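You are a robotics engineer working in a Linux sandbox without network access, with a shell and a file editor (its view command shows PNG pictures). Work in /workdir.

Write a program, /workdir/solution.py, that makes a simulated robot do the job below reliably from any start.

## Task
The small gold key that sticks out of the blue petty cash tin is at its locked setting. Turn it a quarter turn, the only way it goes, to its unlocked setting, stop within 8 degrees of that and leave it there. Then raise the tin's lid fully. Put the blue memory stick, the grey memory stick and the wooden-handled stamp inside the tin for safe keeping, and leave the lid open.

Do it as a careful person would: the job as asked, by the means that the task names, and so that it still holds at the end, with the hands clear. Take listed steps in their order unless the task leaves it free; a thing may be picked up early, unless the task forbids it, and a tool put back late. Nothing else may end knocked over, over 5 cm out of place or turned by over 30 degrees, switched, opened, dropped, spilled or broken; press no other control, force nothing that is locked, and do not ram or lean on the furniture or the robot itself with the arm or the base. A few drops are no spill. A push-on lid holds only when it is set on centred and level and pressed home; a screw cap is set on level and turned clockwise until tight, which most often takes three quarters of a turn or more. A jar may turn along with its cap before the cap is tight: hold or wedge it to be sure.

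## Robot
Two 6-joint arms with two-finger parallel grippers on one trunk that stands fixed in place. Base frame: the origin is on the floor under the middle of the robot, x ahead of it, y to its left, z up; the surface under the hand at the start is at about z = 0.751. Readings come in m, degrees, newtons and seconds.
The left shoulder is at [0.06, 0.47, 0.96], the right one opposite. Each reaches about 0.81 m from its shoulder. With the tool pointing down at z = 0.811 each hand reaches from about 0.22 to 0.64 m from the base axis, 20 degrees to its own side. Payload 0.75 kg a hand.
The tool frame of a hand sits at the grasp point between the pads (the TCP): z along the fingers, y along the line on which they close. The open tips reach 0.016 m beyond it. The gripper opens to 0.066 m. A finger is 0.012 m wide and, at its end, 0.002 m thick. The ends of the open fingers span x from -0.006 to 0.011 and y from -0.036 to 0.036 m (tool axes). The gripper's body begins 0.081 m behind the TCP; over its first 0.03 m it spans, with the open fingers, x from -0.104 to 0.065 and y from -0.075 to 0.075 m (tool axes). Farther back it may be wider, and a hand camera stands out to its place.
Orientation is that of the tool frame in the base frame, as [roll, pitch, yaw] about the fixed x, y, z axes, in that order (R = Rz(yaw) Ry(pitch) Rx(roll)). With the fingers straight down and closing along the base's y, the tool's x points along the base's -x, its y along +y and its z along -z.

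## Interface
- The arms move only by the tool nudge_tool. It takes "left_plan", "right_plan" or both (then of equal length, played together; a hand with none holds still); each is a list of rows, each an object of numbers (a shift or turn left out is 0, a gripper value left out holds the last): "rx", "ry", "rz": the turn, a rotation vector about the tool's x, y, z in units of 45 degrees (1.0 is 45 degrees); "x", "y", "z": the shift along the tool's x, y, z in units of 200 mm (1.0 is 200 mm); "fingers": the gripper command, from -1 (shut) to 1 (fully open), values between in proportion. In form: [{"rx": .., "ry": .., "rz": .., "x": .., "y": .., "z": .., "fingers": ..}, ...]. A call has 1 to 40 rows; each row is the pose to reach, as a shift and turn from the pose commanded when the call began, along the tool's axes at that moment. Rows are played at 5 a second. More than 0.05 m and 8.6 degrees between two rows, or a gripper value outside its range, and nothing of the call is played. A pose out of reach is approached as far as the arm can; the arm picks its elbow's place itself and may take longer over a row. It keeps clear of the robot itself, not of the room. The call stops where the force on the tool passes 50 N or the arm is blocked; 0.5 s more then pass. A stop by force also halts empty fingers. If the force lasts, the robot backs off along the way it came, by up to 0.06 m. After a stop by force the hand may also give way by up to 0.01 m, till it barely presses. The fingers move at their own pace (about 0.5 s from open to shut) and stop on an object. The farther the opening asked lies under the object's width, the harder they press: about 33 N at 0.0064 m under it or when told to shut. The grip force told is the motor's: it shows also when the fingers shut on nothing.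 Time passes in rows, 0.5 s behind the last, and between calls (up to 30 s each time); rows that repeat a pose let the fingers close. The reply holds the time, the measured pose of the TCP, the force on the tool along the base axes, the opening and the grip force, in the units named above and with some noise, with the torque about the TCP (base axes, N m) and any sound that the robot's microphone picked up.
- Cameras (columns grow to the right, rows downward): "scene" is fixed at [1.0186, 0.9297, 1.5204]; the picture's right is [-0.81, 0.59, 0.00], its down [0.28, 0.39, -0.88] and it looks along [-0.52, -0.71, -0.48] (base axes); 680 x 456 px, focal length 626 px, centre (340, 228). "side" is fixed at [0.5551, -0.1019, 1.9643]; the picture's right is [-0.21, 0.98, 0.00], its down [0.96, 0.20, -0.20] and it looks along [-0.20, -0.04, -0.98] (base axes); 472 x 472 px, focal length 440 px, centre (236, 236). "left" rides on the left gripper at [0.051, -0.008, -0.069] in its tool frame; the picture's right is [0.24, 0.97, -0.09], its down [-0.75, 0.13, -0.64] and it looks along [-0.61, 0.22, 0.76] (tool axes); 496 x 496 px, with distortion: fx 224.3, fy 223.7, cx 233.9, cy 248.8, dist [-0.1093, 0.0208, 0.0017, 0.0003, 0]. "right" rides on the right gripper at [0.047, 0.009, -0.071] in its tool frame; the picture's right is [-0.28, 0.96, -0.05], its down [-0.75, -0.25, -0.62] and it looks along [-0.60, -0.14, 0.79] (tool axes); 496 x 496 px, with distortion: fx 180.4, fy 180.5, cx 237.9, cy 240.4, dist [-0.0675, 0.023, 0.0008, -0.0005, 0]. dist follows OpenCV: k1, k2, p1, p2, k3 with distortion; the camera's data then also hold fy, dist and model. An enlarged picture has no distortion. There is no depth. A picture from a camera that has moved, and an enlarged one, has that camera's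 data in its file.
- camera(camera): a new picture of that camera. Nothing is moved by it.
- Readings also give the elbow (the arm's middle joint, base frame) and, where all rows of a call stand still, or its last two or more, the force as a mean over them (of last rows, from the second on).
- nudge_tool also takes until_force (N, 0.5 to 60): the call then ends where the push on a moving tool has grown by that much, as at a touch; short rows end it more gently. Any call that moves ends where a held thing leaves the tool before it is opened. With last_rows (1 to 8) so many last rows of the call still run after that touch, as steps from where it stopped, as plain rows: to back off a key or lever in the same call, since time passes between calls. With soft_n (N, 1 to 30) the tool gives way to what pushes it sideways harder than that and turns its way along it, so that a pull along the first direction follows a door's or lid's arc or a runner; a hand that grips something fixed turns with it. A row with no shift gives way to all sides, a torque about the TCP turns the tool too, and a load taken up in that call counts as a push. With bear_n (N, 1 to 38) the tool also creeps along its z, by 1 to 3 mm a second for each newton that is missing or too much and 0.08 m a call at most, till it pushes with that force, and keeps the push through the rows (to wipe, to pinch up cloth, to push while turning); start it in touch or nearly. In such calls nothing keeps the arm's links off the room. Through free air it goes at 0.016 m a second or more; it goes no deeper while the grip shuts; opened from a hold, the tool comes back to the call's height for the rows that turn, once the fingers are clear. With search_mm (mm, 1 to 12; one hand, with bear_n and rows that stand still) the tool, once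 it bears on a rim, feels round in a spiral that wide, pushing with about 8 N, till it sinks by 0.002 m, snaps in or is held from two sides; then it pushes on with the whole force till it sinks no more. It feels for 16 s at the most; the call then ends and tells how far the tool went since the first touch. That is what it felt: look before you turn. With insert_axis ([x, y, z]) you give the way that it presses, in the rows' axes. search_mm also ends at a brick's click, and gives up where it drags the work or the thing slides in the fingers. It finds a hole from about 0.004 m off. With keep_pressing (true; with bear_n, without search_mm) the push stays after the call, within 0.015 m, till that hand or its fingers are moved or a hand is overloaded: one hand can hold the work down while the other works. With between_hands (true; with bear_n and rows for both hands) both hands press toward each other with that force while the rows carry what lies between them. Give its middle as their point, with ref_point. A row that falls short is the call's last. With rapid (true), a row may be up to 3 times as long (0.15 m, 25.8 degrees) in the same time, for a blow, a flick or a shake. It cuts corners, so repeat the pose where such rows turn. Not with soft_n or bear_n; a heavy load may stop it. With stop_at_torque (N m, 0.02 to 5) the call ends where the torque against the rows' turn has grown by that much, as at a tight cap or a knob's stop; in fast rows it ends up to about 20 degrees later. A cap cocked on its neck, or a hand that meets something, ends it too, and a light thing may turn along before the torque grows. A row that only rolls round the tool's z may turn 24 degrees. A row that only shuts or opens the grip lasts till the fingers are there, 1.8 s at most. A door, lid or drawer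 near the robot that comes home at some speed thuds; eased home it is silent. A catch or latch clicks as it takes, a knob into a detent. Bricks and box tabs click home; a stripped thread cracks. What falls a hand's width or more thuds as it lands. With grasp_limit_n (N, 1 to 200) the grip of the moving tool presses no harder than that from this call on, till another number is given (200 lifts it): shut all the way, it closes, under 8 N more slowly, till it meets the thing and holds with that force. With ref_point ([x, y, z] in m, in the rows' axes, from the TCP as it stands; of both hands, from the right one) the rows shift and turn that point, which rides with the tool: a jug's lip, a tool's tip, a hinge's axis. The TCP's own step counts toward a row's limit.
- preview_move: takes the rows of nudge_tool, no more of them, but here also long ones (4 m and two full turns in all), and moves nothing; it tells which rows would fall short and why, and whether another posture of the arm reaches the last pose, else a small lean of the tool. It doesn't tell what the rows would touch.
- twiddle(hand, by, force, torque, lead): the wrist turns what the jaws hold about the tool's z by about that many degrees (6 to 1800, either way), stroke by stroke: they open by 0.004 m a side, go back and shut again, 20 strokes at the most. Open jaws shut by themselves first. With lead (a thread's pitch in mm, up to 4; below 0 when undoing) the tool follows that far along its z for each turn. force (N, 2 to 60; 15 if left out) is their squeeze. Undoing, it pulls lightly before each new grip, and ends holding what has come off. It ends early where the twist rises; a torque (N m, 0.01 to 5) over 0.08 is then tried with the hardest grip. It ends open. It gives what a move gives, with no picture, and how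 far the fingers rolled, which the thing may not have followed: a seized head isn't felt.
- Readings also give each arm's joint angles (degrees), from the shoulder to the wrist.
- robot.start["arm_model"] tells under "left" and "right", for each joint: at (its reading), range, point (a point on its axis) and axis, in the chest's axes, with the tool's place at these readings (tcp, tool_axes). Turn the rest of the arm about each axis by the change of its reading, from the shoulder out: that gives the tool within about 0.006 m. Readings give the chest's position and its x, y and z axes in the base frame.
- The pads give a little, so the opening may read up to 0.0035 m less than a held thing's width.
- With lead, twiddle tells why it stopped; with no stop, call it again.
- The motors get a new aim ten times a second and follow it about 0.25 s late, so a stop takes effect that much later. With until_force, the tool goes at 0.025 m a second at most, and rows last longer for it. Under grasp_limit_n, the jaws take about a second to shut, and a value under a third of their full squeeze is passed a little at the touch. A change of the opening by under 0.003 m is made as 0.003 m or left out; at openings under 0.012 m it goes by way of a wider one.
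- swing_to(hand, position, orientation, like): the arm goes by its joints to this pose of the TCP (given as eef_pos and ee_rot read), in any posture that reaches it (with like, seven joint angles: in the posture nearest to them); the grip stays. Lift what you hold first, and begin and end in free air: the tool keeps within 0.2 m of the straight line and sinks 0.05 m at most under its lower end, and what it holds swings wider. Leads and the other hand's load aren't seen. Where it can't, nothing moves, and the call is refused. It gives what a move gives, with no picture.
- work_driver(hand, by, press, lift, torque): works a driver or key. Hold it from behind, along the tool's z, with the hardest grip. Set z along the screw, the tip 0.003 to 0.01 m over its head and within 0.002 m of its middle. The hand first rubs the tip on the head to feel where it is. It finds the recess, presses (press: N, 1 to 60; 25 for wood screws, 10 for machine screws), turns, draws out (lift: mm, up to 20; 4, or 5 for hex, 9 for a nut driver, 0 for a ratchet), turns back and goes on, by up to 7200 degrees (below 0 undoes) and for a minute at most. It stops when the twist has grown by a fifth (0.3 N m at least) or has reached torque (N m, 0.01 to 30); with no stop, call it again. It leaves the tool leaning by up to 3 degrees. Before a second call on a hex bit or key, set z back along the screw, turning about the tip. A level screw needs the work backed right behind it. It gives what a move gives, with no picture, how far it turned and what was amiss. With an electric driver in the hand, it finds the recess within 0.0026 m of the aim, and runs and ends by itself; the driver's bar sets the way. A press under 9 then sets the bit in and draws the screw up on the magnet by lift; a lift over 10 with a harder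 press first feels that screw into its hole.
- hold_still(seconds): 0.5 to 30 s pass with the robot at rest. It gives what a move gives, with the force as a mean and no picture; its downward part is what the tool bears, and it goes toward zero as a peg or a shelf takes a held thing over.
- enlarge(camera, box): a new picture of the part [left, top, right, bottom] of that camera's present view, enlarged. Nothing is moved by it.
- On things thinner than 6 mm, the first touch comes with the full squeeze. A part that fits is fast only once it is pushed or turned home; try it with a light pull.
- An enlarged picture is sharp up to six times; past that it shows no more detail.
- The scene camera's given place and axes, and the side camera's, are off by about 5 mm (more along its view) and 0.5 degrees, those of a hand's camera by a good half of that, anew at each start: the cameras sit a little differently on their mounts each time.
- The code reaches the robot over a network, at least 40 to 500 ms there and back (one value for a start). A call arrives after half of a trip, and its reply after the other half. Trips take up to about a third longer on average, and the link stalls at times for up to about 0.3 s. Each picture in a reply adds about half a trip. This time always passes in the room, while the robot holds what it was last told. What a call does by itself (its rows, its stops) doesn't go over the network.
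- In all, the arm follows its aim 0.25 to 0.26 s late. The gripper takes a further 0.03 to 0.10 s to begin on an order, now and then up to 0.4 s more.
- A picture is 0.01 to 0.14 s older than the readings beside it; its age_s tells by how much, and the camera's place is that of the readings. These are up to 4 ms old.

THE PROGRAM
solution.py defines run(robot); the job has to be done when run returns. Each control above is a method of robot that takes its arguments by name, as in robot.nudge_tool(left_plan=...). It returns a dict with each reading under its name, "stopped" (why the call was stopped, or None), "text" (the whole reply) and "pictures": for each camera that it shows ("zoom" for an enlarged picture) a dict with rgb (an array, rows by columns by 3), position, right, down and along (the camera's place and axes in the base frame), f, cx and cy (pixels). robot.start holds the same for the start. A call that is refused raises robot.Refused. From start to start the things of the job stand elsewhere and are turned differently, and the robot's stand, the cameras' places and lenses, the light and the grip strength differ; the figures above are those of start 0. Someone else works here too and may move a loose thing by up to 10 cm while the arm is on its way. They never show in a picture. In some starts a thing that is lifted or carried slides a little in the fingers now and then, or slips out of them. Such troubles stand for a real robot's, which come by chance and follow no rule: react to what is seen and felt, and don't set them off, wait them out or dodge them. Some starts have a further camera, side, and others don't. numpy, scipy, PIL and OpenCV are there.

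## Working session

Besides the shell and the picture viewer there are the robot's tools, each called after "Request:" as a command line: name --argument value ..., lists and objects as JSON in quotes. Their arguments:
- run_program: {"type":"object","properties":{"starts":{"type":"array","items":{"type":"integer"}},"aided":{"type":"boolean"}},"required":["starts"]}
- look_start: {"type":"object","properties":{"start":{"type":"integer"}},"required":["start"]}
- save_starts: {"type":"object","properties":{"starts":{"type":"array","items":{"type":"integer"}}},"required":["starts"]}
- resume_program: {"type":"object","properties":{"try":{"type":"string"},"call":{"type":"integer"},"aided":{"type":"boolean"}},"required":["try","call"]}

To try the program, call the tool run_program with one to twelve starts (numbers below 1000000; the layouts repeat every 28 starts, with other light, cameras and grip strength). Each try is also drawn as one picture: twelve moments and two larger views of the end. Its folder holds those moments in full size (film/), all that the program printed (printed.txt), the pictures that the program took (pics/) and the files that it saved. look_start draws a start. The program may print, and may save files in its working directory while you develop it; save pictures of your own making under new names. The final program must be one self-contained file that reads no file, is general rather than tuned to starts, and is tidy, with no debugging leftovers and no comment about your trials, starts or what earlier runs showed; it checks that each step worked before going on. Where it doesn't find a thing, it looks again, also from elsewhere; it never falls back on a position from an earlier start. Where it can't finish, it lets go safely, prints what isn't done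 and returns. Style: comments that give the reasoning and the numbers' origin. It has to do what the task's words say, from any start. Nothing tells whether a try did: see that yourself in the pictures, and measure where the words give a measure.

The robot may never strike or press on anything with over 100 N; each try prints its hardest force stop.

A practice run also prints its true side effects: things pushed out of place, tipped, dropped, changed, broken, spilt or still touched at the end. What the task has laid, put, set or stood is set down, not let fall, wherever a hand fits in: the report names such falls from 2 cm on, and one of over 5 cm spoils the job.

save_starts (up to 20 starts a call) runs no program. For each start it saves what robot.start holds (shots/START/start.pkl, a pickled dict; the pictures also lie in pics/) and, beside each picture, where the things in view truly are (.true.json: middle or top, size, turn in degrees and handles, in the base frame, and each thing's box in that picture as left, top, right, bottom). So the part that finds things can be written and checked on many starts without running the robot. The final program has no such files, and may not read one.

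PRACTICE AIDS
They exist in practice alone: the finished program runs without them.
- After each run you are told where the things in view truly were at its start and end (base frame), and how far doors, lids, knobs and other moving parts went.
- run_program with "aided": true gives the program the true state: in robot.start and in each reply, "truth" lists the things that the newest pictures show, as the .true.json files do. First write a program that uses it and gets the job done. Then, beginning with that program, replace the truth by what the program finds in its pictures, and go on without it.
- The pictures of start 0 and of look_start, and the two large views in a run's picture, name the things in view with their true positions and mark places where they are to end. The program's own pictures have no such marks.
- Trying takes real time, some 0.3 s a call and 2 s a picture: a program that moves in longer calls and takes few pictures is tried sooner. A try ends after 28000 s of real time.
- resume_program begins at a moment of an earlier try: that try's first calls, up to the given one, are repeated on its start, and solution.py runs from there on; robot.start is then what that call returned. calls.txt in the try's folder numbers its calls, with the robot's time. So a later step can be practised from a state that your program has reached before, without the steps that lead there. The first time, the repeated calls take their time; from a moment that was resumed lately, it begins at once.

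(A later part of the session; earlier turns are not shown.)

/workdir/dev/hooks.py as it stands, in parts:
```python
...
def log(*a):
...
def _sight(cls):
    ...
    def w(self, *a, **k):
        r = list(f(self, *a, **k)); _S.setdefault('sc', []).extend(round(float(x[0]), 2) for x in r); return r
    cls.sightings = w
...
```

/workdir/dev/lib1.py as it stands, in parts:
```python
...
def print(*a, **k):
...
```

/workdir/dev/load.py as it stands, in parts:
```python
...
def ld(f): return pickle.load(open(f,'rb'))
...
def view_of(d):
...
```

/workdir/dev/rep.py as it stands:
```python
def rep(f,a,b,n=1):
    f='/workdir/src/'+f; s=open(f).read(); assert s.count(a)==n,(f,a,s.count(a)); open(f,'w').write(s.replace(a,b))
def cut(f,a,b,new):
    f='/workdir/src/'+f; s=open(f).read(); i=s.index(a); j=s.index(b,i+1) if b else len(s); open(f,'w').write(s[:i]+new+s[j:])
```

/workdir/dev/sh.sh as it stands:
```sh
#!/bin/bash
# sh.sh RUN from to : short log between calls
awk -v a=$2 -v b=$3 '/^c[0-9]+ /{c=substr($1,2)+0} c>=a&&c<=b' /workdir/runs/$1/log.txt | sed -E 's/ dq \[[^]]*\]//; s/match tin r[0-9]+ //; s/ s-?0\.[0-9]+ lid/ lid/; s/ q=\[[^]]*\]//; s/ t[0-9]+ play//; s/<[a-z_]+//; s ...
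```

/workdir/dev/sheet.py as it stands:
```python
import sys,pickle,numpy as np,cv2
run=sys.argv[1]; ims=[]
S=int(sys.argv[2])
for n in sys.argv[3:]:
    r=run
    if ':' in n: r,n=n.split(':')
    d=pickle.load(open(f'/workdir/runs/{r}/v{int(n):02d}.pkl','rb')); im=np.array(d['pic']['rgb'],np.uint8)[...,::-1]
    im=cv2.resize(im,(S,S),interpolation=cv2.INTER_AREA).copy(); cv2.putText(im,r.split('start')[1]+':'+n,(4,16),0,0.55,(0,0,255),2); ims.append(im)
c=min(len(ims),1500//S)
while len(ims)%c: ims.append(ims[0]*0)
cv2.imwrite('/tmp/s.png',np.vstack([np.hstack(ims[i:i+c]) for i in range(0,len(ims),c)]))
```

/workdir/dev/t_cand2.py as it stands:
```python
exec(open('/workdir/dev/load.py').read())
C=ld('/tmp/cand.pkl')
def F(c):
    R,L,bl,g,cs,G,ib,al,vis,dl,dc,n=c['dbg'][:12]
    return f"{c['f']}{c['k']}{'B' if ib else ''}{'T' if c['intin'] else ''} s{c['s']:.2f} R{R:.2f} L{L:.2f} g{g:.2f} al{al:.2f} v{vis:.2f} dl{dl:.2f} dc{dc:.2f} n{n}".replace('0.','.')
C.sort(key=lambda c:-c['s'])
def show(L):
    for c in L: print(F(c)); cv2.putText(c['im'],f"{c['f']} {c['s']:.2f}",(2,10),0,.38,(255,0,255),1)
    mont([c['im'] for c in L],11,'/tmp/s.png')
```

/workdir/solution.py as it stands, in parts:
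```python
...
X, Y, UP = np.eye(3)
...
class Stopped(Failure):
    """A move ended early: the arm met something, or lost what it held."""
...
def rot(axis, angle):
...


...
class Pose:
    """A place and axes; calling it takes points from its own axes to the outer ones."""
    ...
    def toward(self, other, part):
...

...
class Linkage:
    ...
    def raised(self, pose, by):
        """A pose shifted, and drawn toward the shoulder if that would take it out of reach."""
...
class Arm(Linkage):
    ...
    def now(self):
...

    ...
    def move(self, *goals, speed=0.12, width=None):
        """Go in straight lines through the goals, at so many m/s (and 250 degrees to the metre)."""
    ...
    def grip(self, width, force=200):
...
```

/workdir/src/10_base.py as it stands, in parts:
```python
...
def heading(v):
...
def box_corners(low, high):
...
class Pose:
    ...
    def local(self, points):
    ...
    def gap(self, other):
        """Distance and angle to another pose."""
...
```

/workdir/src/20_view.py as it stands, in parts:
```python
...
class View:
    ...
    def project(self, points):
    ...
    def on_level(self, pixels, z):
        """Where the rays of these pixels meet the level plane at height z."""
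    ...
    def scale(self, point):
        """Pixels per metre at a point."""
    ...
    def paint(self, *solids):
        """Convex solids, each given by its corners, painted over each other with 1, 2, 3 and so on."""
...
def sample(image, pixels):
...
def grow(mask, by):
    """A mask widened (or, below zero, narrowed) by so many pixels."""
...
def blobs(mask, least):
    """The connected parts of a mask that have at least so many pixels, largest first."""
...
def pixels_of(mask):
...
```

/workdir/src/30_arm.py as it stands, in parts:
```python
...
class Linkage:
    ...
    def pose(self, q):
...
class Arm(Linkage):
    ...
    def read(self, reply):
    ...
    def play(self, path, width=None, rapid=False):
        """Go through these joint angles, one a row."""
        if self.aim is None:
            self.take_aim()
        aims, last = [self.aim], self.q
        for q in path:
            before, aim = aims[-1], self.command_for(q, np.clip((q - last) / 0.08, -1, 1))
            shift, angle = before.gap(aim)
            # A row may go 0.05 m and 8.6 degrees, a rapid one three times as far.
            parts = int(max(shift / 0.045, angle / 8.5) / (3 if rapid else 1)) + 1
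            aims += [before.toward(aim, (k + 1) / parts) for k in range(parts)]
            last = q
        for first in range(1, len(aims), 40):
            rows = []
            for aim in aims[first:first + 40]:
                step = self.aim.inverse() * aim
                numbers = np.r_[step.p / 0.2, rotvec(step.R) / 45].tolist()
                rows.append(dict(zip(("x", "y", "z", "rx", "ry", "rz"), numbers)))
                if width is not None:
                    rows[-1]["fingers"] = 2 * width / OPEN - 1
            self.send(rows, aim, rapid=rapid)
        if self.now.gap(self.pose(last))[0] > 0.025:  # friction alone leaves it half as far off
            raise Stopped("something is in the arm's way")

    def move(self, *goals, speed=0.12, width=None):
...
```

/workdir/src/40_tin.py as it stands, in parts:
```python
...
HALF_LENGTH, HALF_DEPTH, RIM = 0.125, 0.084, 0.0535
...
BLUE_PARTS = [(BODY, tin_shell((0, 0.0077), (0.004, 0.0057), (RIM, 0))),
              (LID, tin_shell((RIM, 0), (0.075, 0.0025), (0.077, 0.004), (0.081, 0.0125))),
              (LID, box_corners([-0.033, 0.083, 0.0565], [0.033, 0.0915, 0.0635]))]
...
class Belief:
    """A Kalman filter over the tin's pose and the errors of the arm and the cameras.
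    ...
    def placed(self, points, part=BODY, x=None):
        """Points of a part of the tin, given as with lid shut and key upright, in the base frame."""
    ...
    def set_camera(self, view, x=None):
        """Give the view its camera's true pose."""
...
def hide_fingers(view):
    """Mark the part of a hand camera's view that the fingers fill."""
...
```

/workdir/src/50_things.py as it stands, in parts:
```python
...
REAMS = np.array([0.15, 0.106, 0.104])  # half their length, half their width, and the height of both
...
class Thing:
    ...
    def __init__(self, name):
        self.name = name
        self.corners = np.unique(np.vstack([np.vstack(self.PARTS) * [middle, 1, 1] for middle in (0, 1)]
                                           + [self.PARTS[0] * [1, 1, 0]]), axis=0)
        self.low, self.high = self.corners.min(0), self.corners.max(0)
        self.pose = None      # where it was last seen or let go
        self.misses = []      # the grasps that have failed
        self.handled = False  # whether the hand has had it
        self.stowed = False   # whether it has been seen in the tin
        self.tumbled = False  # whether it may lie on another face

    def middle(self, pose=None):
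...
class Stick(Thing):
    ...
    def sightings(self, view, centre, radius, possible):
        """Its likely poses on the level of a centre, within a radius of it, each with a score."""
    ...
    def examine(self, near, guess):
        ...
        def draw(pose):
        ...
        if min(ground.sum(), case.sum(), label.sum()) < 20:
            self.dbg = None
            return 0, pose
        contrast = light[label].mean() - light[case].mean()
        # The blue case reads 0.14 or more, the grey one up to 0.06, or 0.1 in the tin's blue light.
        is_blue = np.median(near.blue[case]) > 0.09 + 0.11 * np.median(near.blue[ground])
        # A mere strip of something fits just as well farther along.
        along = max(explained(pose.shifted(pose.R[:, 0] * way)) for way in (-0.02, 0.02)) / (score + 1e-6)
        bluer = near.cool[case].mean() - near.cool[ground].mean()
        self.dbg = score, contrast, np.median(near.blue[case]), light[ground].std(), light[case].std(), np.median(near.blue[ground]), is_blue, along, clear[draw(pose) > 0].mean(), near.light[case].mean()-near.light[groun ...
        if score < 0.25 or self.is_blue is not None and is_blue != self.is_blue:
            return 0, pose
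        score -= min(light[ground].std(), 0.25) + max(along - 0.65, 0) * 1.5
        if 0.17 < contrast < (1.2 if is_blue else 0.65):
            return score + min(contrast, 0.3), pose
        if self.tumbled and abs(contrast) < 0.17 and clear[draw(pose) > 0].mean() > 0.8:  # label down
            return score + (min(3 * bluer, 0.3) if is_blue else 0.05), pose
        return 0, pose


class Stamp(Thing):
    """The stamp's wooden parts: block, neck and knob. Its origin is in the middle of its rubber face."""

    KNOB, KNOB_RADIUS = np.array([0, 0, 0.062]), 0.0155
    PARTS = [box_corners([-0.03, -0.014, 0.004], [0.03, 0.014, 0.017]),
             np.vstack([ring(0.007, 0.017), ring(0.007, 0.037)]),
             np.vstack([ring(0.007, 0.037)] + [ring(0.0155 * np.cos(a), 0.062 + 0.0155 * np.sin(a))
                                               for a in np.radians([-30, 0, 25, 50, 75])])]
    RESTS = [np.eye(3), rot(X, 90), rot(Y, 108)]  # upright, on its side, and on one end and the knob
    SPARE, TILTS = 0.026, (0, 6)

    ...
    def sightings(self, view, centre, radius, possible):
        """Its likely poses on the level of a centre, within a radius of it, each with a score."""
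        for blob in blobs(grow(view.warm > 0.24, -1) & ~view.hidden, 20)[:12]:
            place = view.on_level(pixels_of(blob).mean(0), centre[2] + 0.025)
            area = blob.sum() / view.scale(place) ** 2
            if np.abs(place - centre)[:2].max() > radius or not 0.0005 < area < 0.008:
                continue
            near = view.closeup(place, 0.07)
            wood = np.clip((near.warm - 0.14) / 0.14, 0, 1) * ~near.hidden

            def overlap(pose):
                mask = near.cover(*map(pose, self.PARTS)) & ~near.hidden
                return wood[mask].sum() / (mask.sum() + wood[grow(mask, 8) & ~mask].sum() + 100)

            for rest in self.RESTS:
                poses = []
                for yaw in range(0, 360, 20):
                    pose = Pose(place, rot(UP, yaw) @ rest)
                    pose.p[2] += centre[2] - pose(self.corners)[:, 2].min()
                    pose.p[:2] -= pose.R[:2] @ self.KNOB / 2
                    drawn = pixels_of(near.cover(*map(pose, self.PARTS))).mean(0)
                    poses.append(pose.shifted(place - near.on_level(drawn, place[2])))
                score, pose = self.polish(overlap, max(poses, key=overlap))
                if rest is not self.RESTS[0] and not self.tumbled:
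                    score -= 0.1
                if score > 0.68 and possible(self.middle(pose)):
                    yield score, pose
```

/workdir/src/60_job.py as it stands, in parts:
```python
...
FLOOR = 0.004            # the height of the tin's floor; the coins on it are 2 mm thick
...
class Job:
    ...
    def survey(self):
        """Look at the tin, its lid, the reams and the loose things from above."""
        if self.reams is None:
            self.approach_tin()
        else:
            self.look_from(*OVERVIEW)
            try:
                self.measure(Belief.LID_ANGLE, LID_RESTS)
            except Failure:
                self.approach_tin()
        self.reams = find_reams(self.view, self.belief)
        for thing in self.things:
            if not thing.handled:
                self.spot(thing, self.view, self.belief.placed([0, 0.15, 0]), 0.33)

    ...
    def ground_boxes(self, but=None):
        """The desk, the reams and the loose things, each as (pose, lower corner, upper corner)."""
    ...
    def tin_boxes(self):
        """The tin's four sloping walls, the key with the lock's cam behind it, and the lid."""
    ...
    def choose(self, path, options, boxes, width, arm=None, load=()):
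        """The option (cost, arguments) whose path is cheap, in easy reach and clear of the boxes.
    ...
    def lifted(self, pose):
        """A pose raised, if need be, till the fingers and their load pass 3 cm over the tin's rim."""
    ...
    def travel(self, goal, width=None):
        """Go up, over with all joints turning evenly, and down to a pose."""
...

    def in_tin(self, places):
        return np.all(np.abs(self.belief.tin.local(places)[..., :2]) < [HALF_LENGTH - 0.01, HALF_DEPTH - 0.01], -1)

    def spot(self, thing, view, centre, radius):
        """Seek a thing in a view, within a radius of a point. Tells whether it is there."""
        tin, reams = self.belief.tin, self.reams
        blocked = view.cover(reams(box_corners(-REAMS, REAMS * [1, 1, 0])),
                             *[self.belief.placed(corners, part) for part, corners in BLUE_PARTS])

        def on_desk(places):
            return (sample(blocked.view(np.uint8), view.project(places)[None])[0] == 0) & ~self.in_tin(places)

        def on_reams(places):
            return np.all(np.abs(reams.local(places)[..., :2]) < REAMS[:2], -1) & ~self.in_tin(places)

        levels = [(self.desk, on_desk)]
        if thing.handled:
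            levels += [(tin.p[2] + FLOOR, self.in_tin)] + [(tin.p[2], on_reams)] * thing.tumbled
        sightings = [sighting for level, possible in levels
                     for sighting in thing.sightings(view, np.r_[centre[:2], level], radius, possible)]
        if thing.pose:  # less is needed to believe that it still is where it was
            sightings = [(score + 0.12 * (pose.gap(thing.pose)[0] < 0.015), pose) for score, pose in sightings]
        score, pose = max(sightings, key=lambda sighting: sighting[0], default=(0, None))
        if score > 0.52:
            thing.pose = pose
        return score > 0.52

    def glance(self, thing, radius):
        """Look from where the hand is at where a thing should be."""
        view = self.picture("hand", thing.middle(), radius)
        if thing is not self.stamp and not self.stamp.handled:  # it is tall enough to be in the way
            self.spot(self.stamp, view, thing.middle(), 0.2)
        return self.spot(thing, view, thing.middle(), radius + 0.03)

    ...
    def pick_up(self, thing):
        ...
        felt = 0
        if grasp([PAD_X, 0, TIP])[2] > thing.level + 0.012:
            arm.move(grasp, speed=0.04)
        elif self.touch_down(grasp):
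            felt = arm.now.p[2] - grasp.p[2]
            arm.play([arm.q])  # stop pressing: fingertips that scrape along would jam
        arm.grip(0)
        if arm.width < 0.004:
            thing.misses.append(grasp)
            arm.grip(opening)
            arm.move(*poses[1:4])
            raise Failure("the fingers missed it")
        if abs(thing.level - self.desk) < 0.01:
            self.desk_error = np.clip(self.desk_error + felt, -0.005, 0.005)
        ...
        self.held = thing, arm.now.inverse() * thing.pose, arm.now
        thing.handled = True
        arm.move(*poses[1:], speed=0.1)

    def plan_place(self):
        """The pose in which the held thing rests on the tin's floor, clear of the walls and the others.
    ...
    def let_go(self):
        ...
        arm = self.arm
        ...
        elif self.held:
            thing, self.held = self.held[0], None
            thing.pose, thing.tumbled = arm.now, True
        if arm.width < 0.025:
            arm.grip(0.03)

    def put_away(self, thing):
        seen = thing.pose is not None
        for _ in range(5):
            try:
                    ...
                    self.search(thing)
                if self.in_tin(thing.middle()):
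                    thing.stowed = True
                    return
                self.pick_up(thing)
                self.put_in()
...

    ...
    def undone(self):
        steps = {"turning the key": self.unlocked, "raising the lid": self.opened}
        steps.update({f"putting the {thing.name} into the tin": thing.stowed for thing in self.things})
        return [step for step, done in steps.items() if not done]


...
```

View /tmp/s.png

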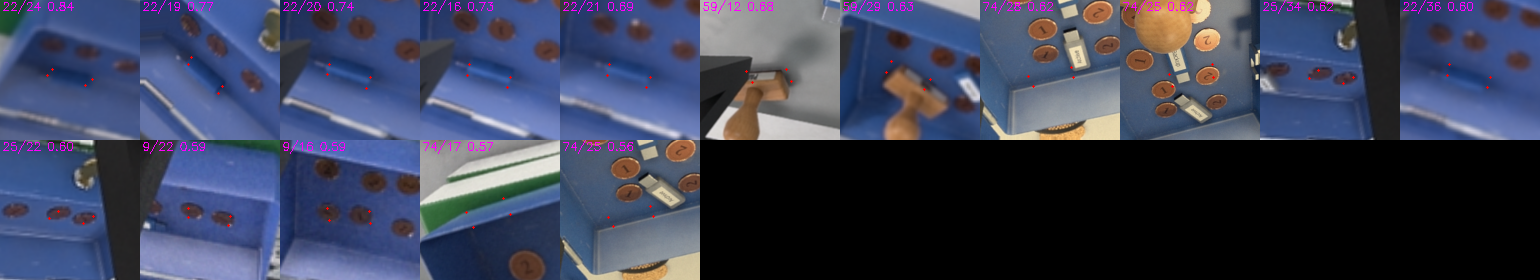

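```bash
cd /workdir && sh dev/sh.sh 048_start22 119 128 | cut -c1-200; python dev/sheet.py 048_start22 400 24 25 26
```

```text
c119 _dropping n=2 p=[0.339 0.261 0.91 ] err=[-0.2 -0.3 0.2] 0.5d F=[-12. 5. -2.] w=0.0
FAILURE Stopped dropped for practice
c120 grip (0.03,) w=0.0301 p=[0.3392 0.2614 0.9091] F=[-7. 2. -1.]
c121 travel n=7 p=[0.363 0.322 1.007] err=[ 0.2 1.3 -0.3] 0.2d F=[-7. 3. -6.] w=0.066
c122 PIC v24 hand search
q=0.82 tin [ 0.49 -0.005 0.848] -9.4 lid 105.3 key 99.2 tip [-178.8 303.4 143. ] innov [ 1.3 2. -0.4] TRUE [0.485, -0.01] 0.851 -9.0 tilt0 lid 105.0 lock 90.0 k0
spot stamp True [0.301 0.167 0.765] z0 0.749 yaw 50 up 0.0 sc [0.87, 0.68] TRUE [0.296 0.156 0.762] z0 0.746 yaw 50.0 tilt 89
grasp stamp cost 1.4 open 0.057 [0.321 0.151 0.767] z[ 0.58 -0.27 -0.77] y[0.42 0.91 0. ]
c123 travel n=26 p=[0.321 0.151 0.869] err=[-0.6 -0.1 1.9] 0.5d F=[ 1. -2. 5.] w=0.066
c124 PIC v25 hand glance
spot stamp True [0.302 0.167 0.765] z0 0.749 yaw 51 up 0.0 sc [0.89] TRUE [0.296 0.156 0.762] z0 0.746 yaw 50.0 tilt 89
grasp stamp cost 1.0 open 0.057 [0.322 0.151 0.767] z[ 0.59 -0.26 -0.77] y[0.4 0.92 0. ]
c125 pick_up n=5 p=[0.323 0.152 0.803] err=[0.9 0.6 1.1] 0.3d F=[ 0. -1. 5.] w=0.057
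c126 PIC v26 hand glance
spot stamp False sc [] TRUE [0.296 0.156 0.762] z0 0.746 yaw 50.0 tilt 89
c127 pick_up n=4 p=[0.322 0.15 0.868] err=[-0. -0.8 1.1] 0.3d F=[ -1. 1. -10.] w=0.057
FAILURE Failure it has moved
c128 travel n=22 p=[0.294 0.15 1.008] err=[ 0.4 0.3 -0.3] 0.1d F=[-6. 6. -7.] w=0.066
```

View /tmp/s.png

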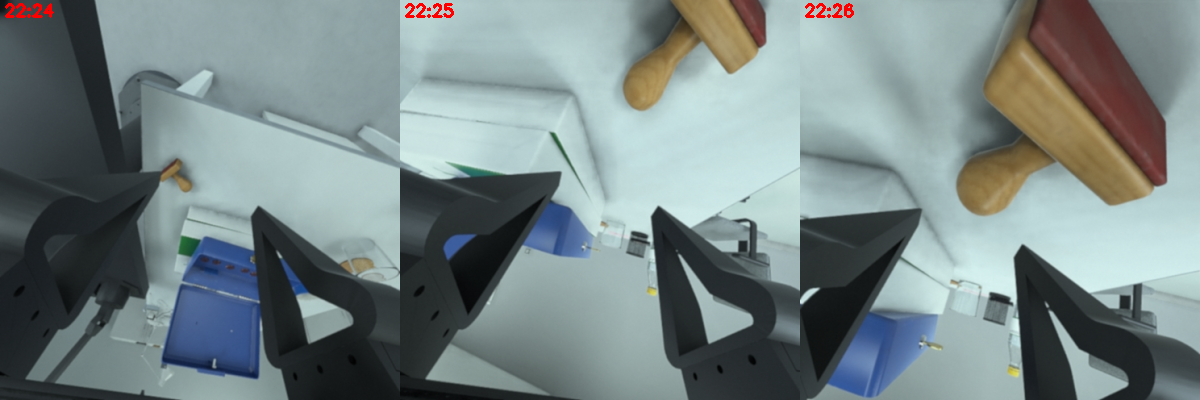

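```bash
cd /workdir && cat > /tmp/t.py <<'E'
exec(open('/workdir/dev/load.py').read())
d=ld('runs/048_start22/v26.pkl'); b=Belief(); b.x=d['x']; view=b.set_camera(view_of(d)); hide_fingers(view)
S=Stamp('s'); S.tumbled=True; centre=np.array([.3,.167,.749])
for blob in blobs(grow(view.warm > 0.24, -1) & ~view.hidden, 20)[:2]:
    place = view.on_level(pixels_of(blob).mean(0), centre[2] + 0.025); print(place,blob.sum() / view.scale(place) ** 2, np.linalg.norm(place-view.pose.p), view.pose.local(place))
pol=S.polish
def p2(f,p): r=pol(f,p); print(round(f(p),2),round(r[0],2),S.middle(r[1]),heading(r[1].R[:,0])); return r
S.polish=p2
print(list(S.sightings(view,centre,.1,lambda p:True)))
E
OMP_NUM_THREADS=1 python /tmp/t.py
```

```text
[0.2718 0.1786 0.774 ] 0.0016015010649451974 0.0635916818596405 [ 0.0251 -0.0343  0.0473]
[59.9109  6.0883 12.7683] 5.143120056622946 61.146746170949406 [12.7604 31.1782 51.0295]
0.26 0.56 [0.2299 0.1808 0.7875] 162.0377074820105
0.55 0.58 [0.2916 0.1896 0.7643] 155.9764422344155
0.5 0.59 [0.2485 0.1985 0.7717] -113.25749853934867
[]
```

```bash
cd /workdir && python - <<'E'
exec(open('dev/rep.py').read())
rep('50_things.py',"""                poses = []
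                for yaw""","""                # From very close, the blob's middle misleads, so the last sighting is tried too.
                same = self.pose and np.allclose(self.pose.R[2], rest[2]) and abs(self.level - centre[2]) < 0.006
                poses = [self.pose] if same else []
                for yaw""")
rep('50_things.py',"""        self.pose = None      # where it was last seen or let go
        self.misses = []      # the grasps that have failed
        self.handled = False  # whether the hand has had it
        self.stowed = False   # whether it has been seen in the tin
        self.tumbled = False  # whether it may lie on another face
""","""        self.pose = None      # where it was last seen or let go
        self.handled = False  # whether the hand has had it
        self.dropped = False  # whether it has fallen to where it is
        self.tumbled = False  # whether it may lie on another face
        self.stowed = False   # whether it is in the tin
""")
rep('50_things.py',"""        bluer = near.cool[case].mean() - near.cool[ground].mean()
""","""        brighter, bluer = (image[case].mean() - image[ground].mean() for image in (near.light, near.cool))
        seen = clear[draw(pose) > 0].mean()
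""")
cut('50_things.py',"        score -= min(light[ground].std(), 0.25)","\n\nclass Stamp","""        score -= min(light[ground].std(), 0.25) + 1.5 * max(along - 0.65, 0) + 0.5 * max(0.8 - seen, 0)
        if 0.17 < contrast < (1.2 if is_blue else 0.65):
            return score + min(contrast, 0.3), pose
        # With its label down it has to be seen whole. What is both darker and redder is a row of coins.
        if self.tumbled and abs(contrast) < 0.17 and seen > 0.8 and max(brighter, bluer) > -0.1:
            return score + (min(3 * bluer, 0.3) if is_blue else 0.05), pose
        return 0, pose
""")
rep('30_arm.py',"""half as far off
""","""half as far off
            self.aim = None
""")
cut('60_job.py',"    def in_tin(self","    def glance",'''    def in_tin(self, places, wall=0.01):
        return np.all(np.abs(self.belief.tin.local(places)[..., :2]) + wall < [HALF_LENGTH, HALF_DEPTH], -1)

    def spot(self, thing, view, centre, radius):
        """Seek a thing in a view, within a radius of a point. Tells whether it is there."""
        tin, reams = self.belief.tin, self.reams
        whole_tin = np.vstack([self.belief.placed(corners, part) for part, corners in BLUE_PARTS])

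        def in_sight(places, *solids):
            """Not behind these solids; without its label a stick can't be told from lower than 35 degrees."""
            way = view.pose.p - places
            steep = way[..., 2] > 0.57 * thing.tumbled * np.linalg.norm(way, axis=-1)
            return steep & (sample(view.paint(*solids), view.project(places)[None])[0] == 0)

        def on_desk(places):
            return in_sight(places, whole_tin, reams(box_corners(-REAMS, REAMS * [1, 1, 0])))

        def on_reams(places):
            return np.all(np.abs(reams.local(places)[..., :2]) < REAMS[:2], -1) & in_sight(places, whole_tin)

        def on_floor(places):
            return self.in_tin(places) & self.in_tin(view.on_level(view.project(places), tin.p[2] + RIM), 0)

        levels = [] if thing.stowed else [(self.desk, on_desk)] + [(tin.p[2], on_reams)] * thing.tumbled
        levels += [(tin.p[2] + FLOOR, on_floor)] * thing.handled
        sightings = [sighting for level, possible in levels
                     for sighting in thing.sightings(view, np.r_[centre[:2], level], radius, possible)]
        if thing.pose:  # less is needed to believe that it still is where it was
            sightings = [(score + 0.12 * (pose.gap(thing.pose)[0] < 0.015), pose) for score, pose in sightings]
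        score, pose = max(sightings, key=lambda sighting: sighting[0], default=(0, None))
        if score > 0.52:
            thing.pose = pose
        return score > 0.52

''')
E
sed -n '/^BLUE_PARTS/,/^METAL/p' src/40_tin.py; cat dev/t_map.py; OMP_NUM_THREADS=1 timeout 500 python dev/t_map.py 25
```

```text
BLUE_PARTS = [(BODY, tin_shell((0, 0.0077), (0.004, 0.0057), (RIM, 0))),
              (LID, tin_shell((RIM, 0), (0.075, 0.0025), (0.077, 0.004), (0.081, 0.0125))),
              (LID, box_corners([-0.033, 0.083, 0.0565], [0.033, 0.0915, 0.0635]))]
METAL_PARTS = [(BODY, LOCK + [[0.0085 * c, y, 0.0085 * s] for c, s in CIRCLE for y in (-0.002, 0.002)]),
exec(open('/workdir/dev/t_plan.py').read().split("def describe")[0])
def one(a):
    s,n,z=a; j=setup(s); j.belief.x[11]=105; th=j.things[0]; j.things[1].pose=j.stamp.pose=None; o=f"{s} n{n:.3f} "
    for u in ((-.2,-.13,-.06,0,.06,.13,.2,.27) if z else (-.085,-.05,0,.05,.085)):
        for yaw in (0,45,90,135):
            ext=abs(np.sin(np.radians(yaw)))*.02
            th.pose=(j.reams*level_pose([u,REAMS[1]+n+ext,-REAMS[2]],yaw)) if z else j.belief.tin*level_pose([u,n,FLOOR],yaw)
            c=j.plan_grasp(th)[1]; o+='.' if c<20 else '+' if c<66 else 'X'
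        o+=' '
    return o
if __name__=='__main__':
    print('\n'.join(Pool(2).map(one,[(s,n,z) for s in map(int,sys.argv[1:]) for n,z in [(.012,1),(.026,1),(.04,1),(.06,1),(.1,1),(.18,1),(.045,0),(0,0),(-.045,0)]],1)))
25 n0.012 .... .... .... +... .... XX.. X++. XXXX 
25 n0.026 .... .... .... .... .... X... X.+. XXXX 
25 n0.040 .... .... .... .... .... +... X... XXXX 
25 n0.060 .... .... .... .... .... .... .... XXXX 
25 n0.100 .... .... .... .... .... .... .... XXX+ 
25 n0.180 .... .... .... .... .... .... .... .... 
25 n0.045 ++.+ ++.+ ++++ ++++ XXX+ 
25 n0.000 .+++ .... .+.. ++++ ++X+ 
25 n-0.045 ++++ ++.+ +.+. X++. XXX+ 
```

```bash
cd /workdir && python - <<'E'
exec(open('dev/rep.py').read())
rep('60_job.py','''        levels = [] if thing.stowed else [(self.desk, on_desk)] + [(tin.p[2], on_reams)] * thing.tumbled
        levels += [(tin.p[2] + FLOOR, on_floor)] * thing.handled
''','''        levels = [(self.desk, on_desk)]
        if thing.handled:
            levels += [(tin.p[2] + FLOOR, on_floor)] + [(tin.p[2], on_reams)] * thing.tumbled
''')
rep('60_job.py',"            thing.misses.append(grasp)\n","")
rep('60_job.py',"        thing.handled = True\n","        thing.handled, thing.dropped, thing.stowed = True, False, False\n")
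rep('60_job.py','''            thing, self.held = self.held[0], None
            thing.pose, thing.tumbled = arm.now, True
''','''            (thing, in_hand, _), self.held = self.held, None
            thing.pose, thing.tumbled = arm.now * in_hand, True
            thing.dropped = thing.level > self.belief.tin.p[2] + FLOOR + 0.015
''')
rep('60_job.py','''        seen = thing.pose is not None
        for _ in range(5):''','''        """What slips out of the fingers is taken up again and set down, even if it fell into the tin."""
        seen = thing.pose is not None
        for _ in range(7):''')
rep('60_job.py','''                if self.in_tin(thing.middle()):
                    thing.stowed = True
                    return
''','''                thing.stowed = self.in_tin(thing.middle())
                if thing.stowed and not thing.dropped:
                    return
''')
rep('60_job.py','''        steps.update({f"putting the {thing.name} into the tin": thing.stowed for thing in self.things})
''','''        for thing in self.things:
            steps[f"setting the {thing.name} down in the tin"] = thing.stowed and not thing.dropped
''')
rep('50_things.py',"# whether it has fallen to where it is","# whether it has slipped out from well above the tin's floor")
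E
cat > dev/drop.py <<'E'

# ---- practice only: let things fall, to exercise the recovery
_rng = np.random.default_rng()
_DROPS = {'blue memory stick': 1, 'grey memory stick': 1, 'stamp': 1}
_put_in = Job.put_in
def _dropping(j):
    th = j.held[0]; arm = j.arm
    if not _DROPS[th.name]: return _put_in(j)
    _DROPS[th.name] -= 1
    part = _rng.choice([0, .3, .6, 1, 1, 1])
    pose = arm.now.toward(j.lifted(j.plan_place()[0]), part)
    if th is not j.stamp and part > .5: pose = arm.raised(pose, UP * .03)
    j.travel(pose)
    axis = (arm.now * j.held[1]).R[:, 0]; a = 0
    for a in ((65, -65, 50, -50, 0) if th is not j.stamp else ()):
        p = Pose(arm.now.p, rot(axis, a) @ arm.now.R)
        if j.choose(lambda: [arm.now, arm.now.toward(p, .5), p], [(0, ())], j.ground_boxes(th) + j.tin_boxes(), .03)[1] < 30:
            arm.move(p, speed=.16); break
    log('DROP', th.name, part, a)
    arm.grip(.045); arm.move(pose, speed=.16, width=0); arm.grip(0)
    raise Stopped('DROP%s' % part)
Job.put_in = _dropping
E
sed -i 's/for x in r); return r/for x in r if x[0] > .35); return r/' dev/hooks.py
cat src/*.py dev/hooks.py > solution.py; python -c "import solution"
```

```text
(no output)
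```

Request:
run_program --starts '[25,74]' --aided true

```text
start 25: the program ran to its end; ended at 177 s after 120 calls; force stops 0; side effects: none; picture: runs/049_start25/film.png
truly, at the start (base frame, m): petty cash tin lock middle [0.493, 0.027, 0.885], turned to 0.0 degrees (shut 0.0, open 90.0); petty cash tin lid middle [0.496, -0.044, 0.927], turned to -0.0 degrees (shut 0.0, open 105.0); backup memory stick middle [0.401, 0.114, 0.75], turned 93.0 degrees; archive memory stick middle [0.637, 0.134, 0.75], turned 95.0 degrees; petty cash tin middle [0.497, -0.047, 0.877], turned -177.0 degrees; paid stamp middle [0.291, 0.227, 0.785], turned -4.0 degrees; petty cash key middle [0.492, 0.044, 0.883], turned -177.0 degrees; laptop lid middle [0.509, -0.653, 0.872], turned to 116.3 degrees (shut 0.0, open 116.0)
truly, at the end (base frame, m): petty cash tin lock middle [0.494, 0.026, 0.883], turned to 90.0 degrees (shut 0.0, open 90.0); petty cash tin lid middle [0.502, -0.178, 0.985], turned to 105.0 degrees (shut 0.0, open 105.0); backup memory stick middle [0.5, -0.082, 0.861], turned 64.0 degrees; archive memory stick middle [0.449, -0.041, 0.861], turned 23.0 degrees; petty cash tin middle [0.496, -0.048, 0.877], turned -177.0 degrees; paid stamp middle [0.511, -0.02, 0.896], turned 36.0 degrees; petty cash key middle [0.492, 0.043, 0.883], turned 5.0 degrees; coin middle [0.449, -0.072, 0.856], turned -161.0 degrees; coin middle [0.417, -0.078, 0.856], turned -114.0 degrees; coin middle [0.569, -0.071, 0.856], turned 58.0 degrees; ream of paper middle [0.489, -0.068, 0.824], turned -175.0 degrees; ream of paper middle [0.489, -0.068, 0.772], turned -177.0 degrees; laptop lid middle [0.509, -0.653, 0.872], turned to 116.3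 degrees (shut 0.0, open 116.0); lid middle [0.851, 0.208, 0.956], turned 90.0 degrees
truly, parts that move: petty cash tin lock turns from 0 (shut) to 90 (open) degrees: 0 at the start, 0 to 90 on the way, 90 at the end; petty cash tin lid turns from 0 (shut) to 105 (open) degrees: -0 at the start, -0 to 105 on the way, 105 at the end; laptop lid turns from 0 (shut) to 116 (open) degrees: 116.3 at the start, 116.3 to 116.3 on the way, 116.3 at the end; calculator divide key slides from 0 (shut) to 2 (open) mm: -0 at the start, -0 to -0 on the way, -0 at the end; calculator power-off key slides from 0 (shut) to 2 (open) mm: -0 at the start, -0 to -0 on the way, -0 at the end; calculator times key slides from 0 (shut) to 2 (open) mm: -0 at the start, -0 to -0 on the way, -0 at the end; calculator root key slides from 0 (shut) to 2 (open) mm: -0 at the start, -0 to -0 on the way, -0 at the end

start 74: the program ran to its end; ended at 195 s after 124 calls; force stops 0; side effects: none; picture: runs/049_start74/film.png
truly, at the start (base frame, m): petty cash tin lid middle [0.52, -0.42, 0.936], turned to -0.0 degrees (shut 0.0, open 105.0); backup memory stick middle [0.447, -0.249, 0.759], turned 85.0 degrees; archive memory stick middle [0.697, -0.294, 0.759], turned 89.0 degrees; petty cash tin middle [0.52, -0.422, 0.886], turned 176.0 degrees; paid stamp middle [0.371, -0.281, 0.794], turned -124.0 degrees; petty cash key middle [0.526, -0.331, 0.892], turned 176.0 degrees
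truly, at the end (base frame, m): petty cash tin lock middle [0.522, -0.367, 0.892], turned to 88.8 degrees (shut 0.0, open 90.0); petty cash tin lid middle [0.53, -0.57, 0.994], turned to 105.0 degrees (shut 0.0, open 105.0); backup memory stick middle [0.527, -0.44, 0.867], turned -86.0 degrees; cash box top [0.524, -0.441, 0.863], turned -177.0 degrees; archive memory stick middle [0.604, -0.434, 0.867], turned 95.0 degrees; petty cash tin middle [0.524, -0.441, 0.886], turned -177.0 degrees; paid stamp middle [0.452, -0.445, 0.904], turned -90.0 degrees; petty cash key middle [0.519, -0.35, 0.892], turned 4.0 degrees; coin middle [0.438, -0.414, 0.864], turned 10.0 degrees; coin middle [0.514, -0.411, 0.864], turned -83.0 degrees; coin middle [0.482, -0.417, 0.864], turned -36.0 degrees; coin middle [0.559, -0.414, 0.864], turned -130.0 degrees; coin middle [0.602, -0.407, 0.864], turned -177.0 degrees; coin middle [0.476, -0.465, 0.864], turned -161.0 degrees; coin middle [0.565, -0.461, 0.864], turned 105.0 degrees; coin middle [0.522, -0.481, 0.864], turned 152.0 degrees
truly, parts that move: petty cash tin lid turns from 0 (shut) to 105 (open) degrees: -0 at the start, -0 to 105 on the way, 105 at the end; petty cash tin lock turns from 0 (shut) to 90 (open) degrees: 0 at the start, 0 to 90 on the way, 88.8 at the end
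```

```bash
cd /workdir && cat > dev/dg.sh <<'E'
python /workdir/dev/dg.py $1 | sed 's/FAILURE //g; s/Stopped //g; s/Failure //g; s/SEARCH/S/g'
E
sh dev/dg.sh 049; grep -E "DROP|spot|FAILURE|grasp |place" runs/049_start25/log.txt | grep -v "spot stamp False" | cut -c1-150 | sed -n 5,40p; cat src/*.py dev/hooks.py dev/drop.py > solution.py
```

```text
start25 lowq(c2,0.52) K14/0.0k0 T-.02 K50/42.3k0 T.32 K101/90.0k0 L9/8.6 w13 b1 b1 w17 P9 g8 g1 w17 P17 S S S s0 s0 w28 P28 K99/90.0k0 END t 176.6 calls 120 pics 28
start74 K6/0.0k1 T-.15 K20/31.1k0 T.29 K97/88.8k0 L8/7.7 w12 b1 b0 w17 P1 S g7 g8 w17 P2 s0 s0 w28 P0 K95/88.8k0 END t 195.1 calls 124 pics 28
grasp blue cost 1.1 open 0.034 [0.41 0.115 0.763] z[ 0.43 -0.07 -0.9 ] y[-0.05 0.99 -0.1 ]
spot blue True [0.41 0.115 0.747] z0 0.743 yaw -177 up 1.0 sc [1.04] TRUE [0.401 0.114 0.75 ] z0 0.746 yaw 93.0 tilt 90
grasp blue cost 0.6 open 0.034 [0.41 0.117 0.763] z[ 0.43 -0.07 -0.9 ] y[-0.06 0.99 -0.1 ]
spot blue True [0.41 0.115 0.747] z0 0.743 yaw -178 up 1.0 sc [0.99] TRUE [0.401 0.114 0.75 ] z0 0.746 yaw 93.0 tilt 90
place cost 8.7 [-0.002 -0.029 0.029] z[ 0.5 -0.35 -0.79] y[ 0.45 0.88 -0.11]
spot blue True [ 0.508 -0.084 0.855] z0 0.851 yaw 154 up 1.0 sc [0.97] TRUE [ 0.5 -0.082 0.861] z0 0.857 yaw 64.0 tilt 90
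grasp grey cost 7.9 open 0.034 [0.643 0.135 0.762] z[ 0.58 -0.03 -0.81] y[-0.1 0.99 -0.1 ]
spot grey True [0.654 0.134 0.751] z0 0.747 yaw 5 up 1.0 sc [0.97] TRUE [0.637 0.134 0.75 ] z0 0.746 yaw 95.0 tilt 90
grasp grey cost 1.0 open 0.034 [0.643 0.134 0.766] z[ 0.58 -0.03 -0.81] y[-0.09 0.99 -0.1 ]
spot grey True [0.641 0.132 0.751] z0 0.747 yaw -175 up 1.0 sc [0.85] TRUE [0.637 0.134 0.75 ] z0 0.746 yaw 95.0 tilt 90
place cost 16.8 [-0.044 0.009 0.029] z[ 0.05 -0.41 -0.91] y[ 0.92 0.37 -0.11]
spot grey True [ 0.458 -0.046 0.855] z0 0.851 yaw 115 up 1.0 sc [0.68] TRUE [ 0.449 -0.041 0.861] z0 0.857 yaw 23.0 tilt 90
spot stamp True [0.299 0.227 0.785] z0 0.746 yaw -4 up 1.0 sc [0.92] TRUE [0.291 0.227 0.785] z0 0.746 yaw -4.0 tilt 0
grasp stamp cost 0.0 open 0.057 [0.299 0.223 0.808] z[ 0. -0.42 -0.91] y[1. 0. 0.]
spot stamp True [0.299 0.228 0.785] z0 0.746 yaw -5 up 1.0 sc [0.93] TRUE [0.291 0.227 0.785] z0 0.746 yaw -4.0 tilt 0
grasp stamp cost 0.0 open 0.057 [0.299 0.224 0.808] z[ 0. -0.42 -0.91] y[1. 0. 0.]
spot stamp True [0.298 0.229 0.785] z0 0.746 yaw -5 up 1.0 sc [0.91] TRUE [0.291 0.227 0.785] z0 0.746 yaw -4.0 tilt 0
place cost 27.7 [0.017 0.027 0.065] z[ 0.28 -0.32 -0.91] y[0.76 0.65 0. ]
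spot stamp True [ 0.522 -0.024 0.89 ] z0 0.852 yaw 32 up 1.0 sc [0.82] TRUE [ 0.511 -0.02 0.896] z0 0.857 yaw 36.0 tilt 0
```

```bash
cd /workdir && grep -E "PIC|spot [bg]" runs/049_start25/log.txt | sed -n 22,40p | cut -c1-110; grep -E "PIC|spot [bg]" runs/049_start74/log.txt | sed -n 19,26p | cut -c1-110
```

```text
c65 PIC v15 hand glance<pick_up
spot grey True [0.654 0.134 0.751] z0 0.747 yaw 5 up 1.0 sc [0.97] TRUE [0.637 0.134 0.75 ] z0 0.746 yaw 95.0 
c67 PIC v16 hand glance<pick_up
spot grey True [0.641 0.132 0.751] z0 0.747 yaw -175 up 1.0 sc [0.85] TRUE [0.637 0.134 0.75 ] z0 0.746 yaw 95
c78 PIC v17 hand put_in<put_away
c88 PIC v18 hand glance<put_away
spot grey True [ 0.458 -0.046 0.855] z0 0.851 yaw 115 up 1.0 sc [0.68] TRUE [ 0.449 -0.041 0.861] z0 0.857 yaw
c90 PIC v19 hand search<put_away
c92 PIC v20 hand search<put_away
c94 PIC v21 hand search<put_away
c96 PIC v22 hand glance<pick_up
c98 PIC v23 hand glance<pick_up
c104 PIC v24 hand put_in<put_away
c113 PIC v25 hand glance<put_away
c115 PIC v26 hand measure<survey
c117 PIC v27 hand check_tin<face_key
c119 PIC v28 hand measure<face_key
c56 PIC v14 hand glance<pick_up
spot blue True [ 0.442 -0.247 0.762] z0 0.758 yaw 174 up 1.0 sc [0.99, 0.98] TRUE [ 0.447 -0.249 0.759] z0 0.7
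c65 PIC v15 hand put_in<put_away
c74 PIC v16 hand glance<put_away
spot blue False sc [] TRUE [ 0.527 -0.44 0.867] z0 0.863 yaw -86.0 tilt 90
c76 PIC v17 hand search<put_away
spot blue True [ 0.52 -0.439 0.869] z0 0.865 yaw 5 up 1.0 sc [0.94] TRUE [ 0.527 -0.44 0.867] z0 0.863 yaw -86
c78 PIC v18 hand glance<pick_up
```

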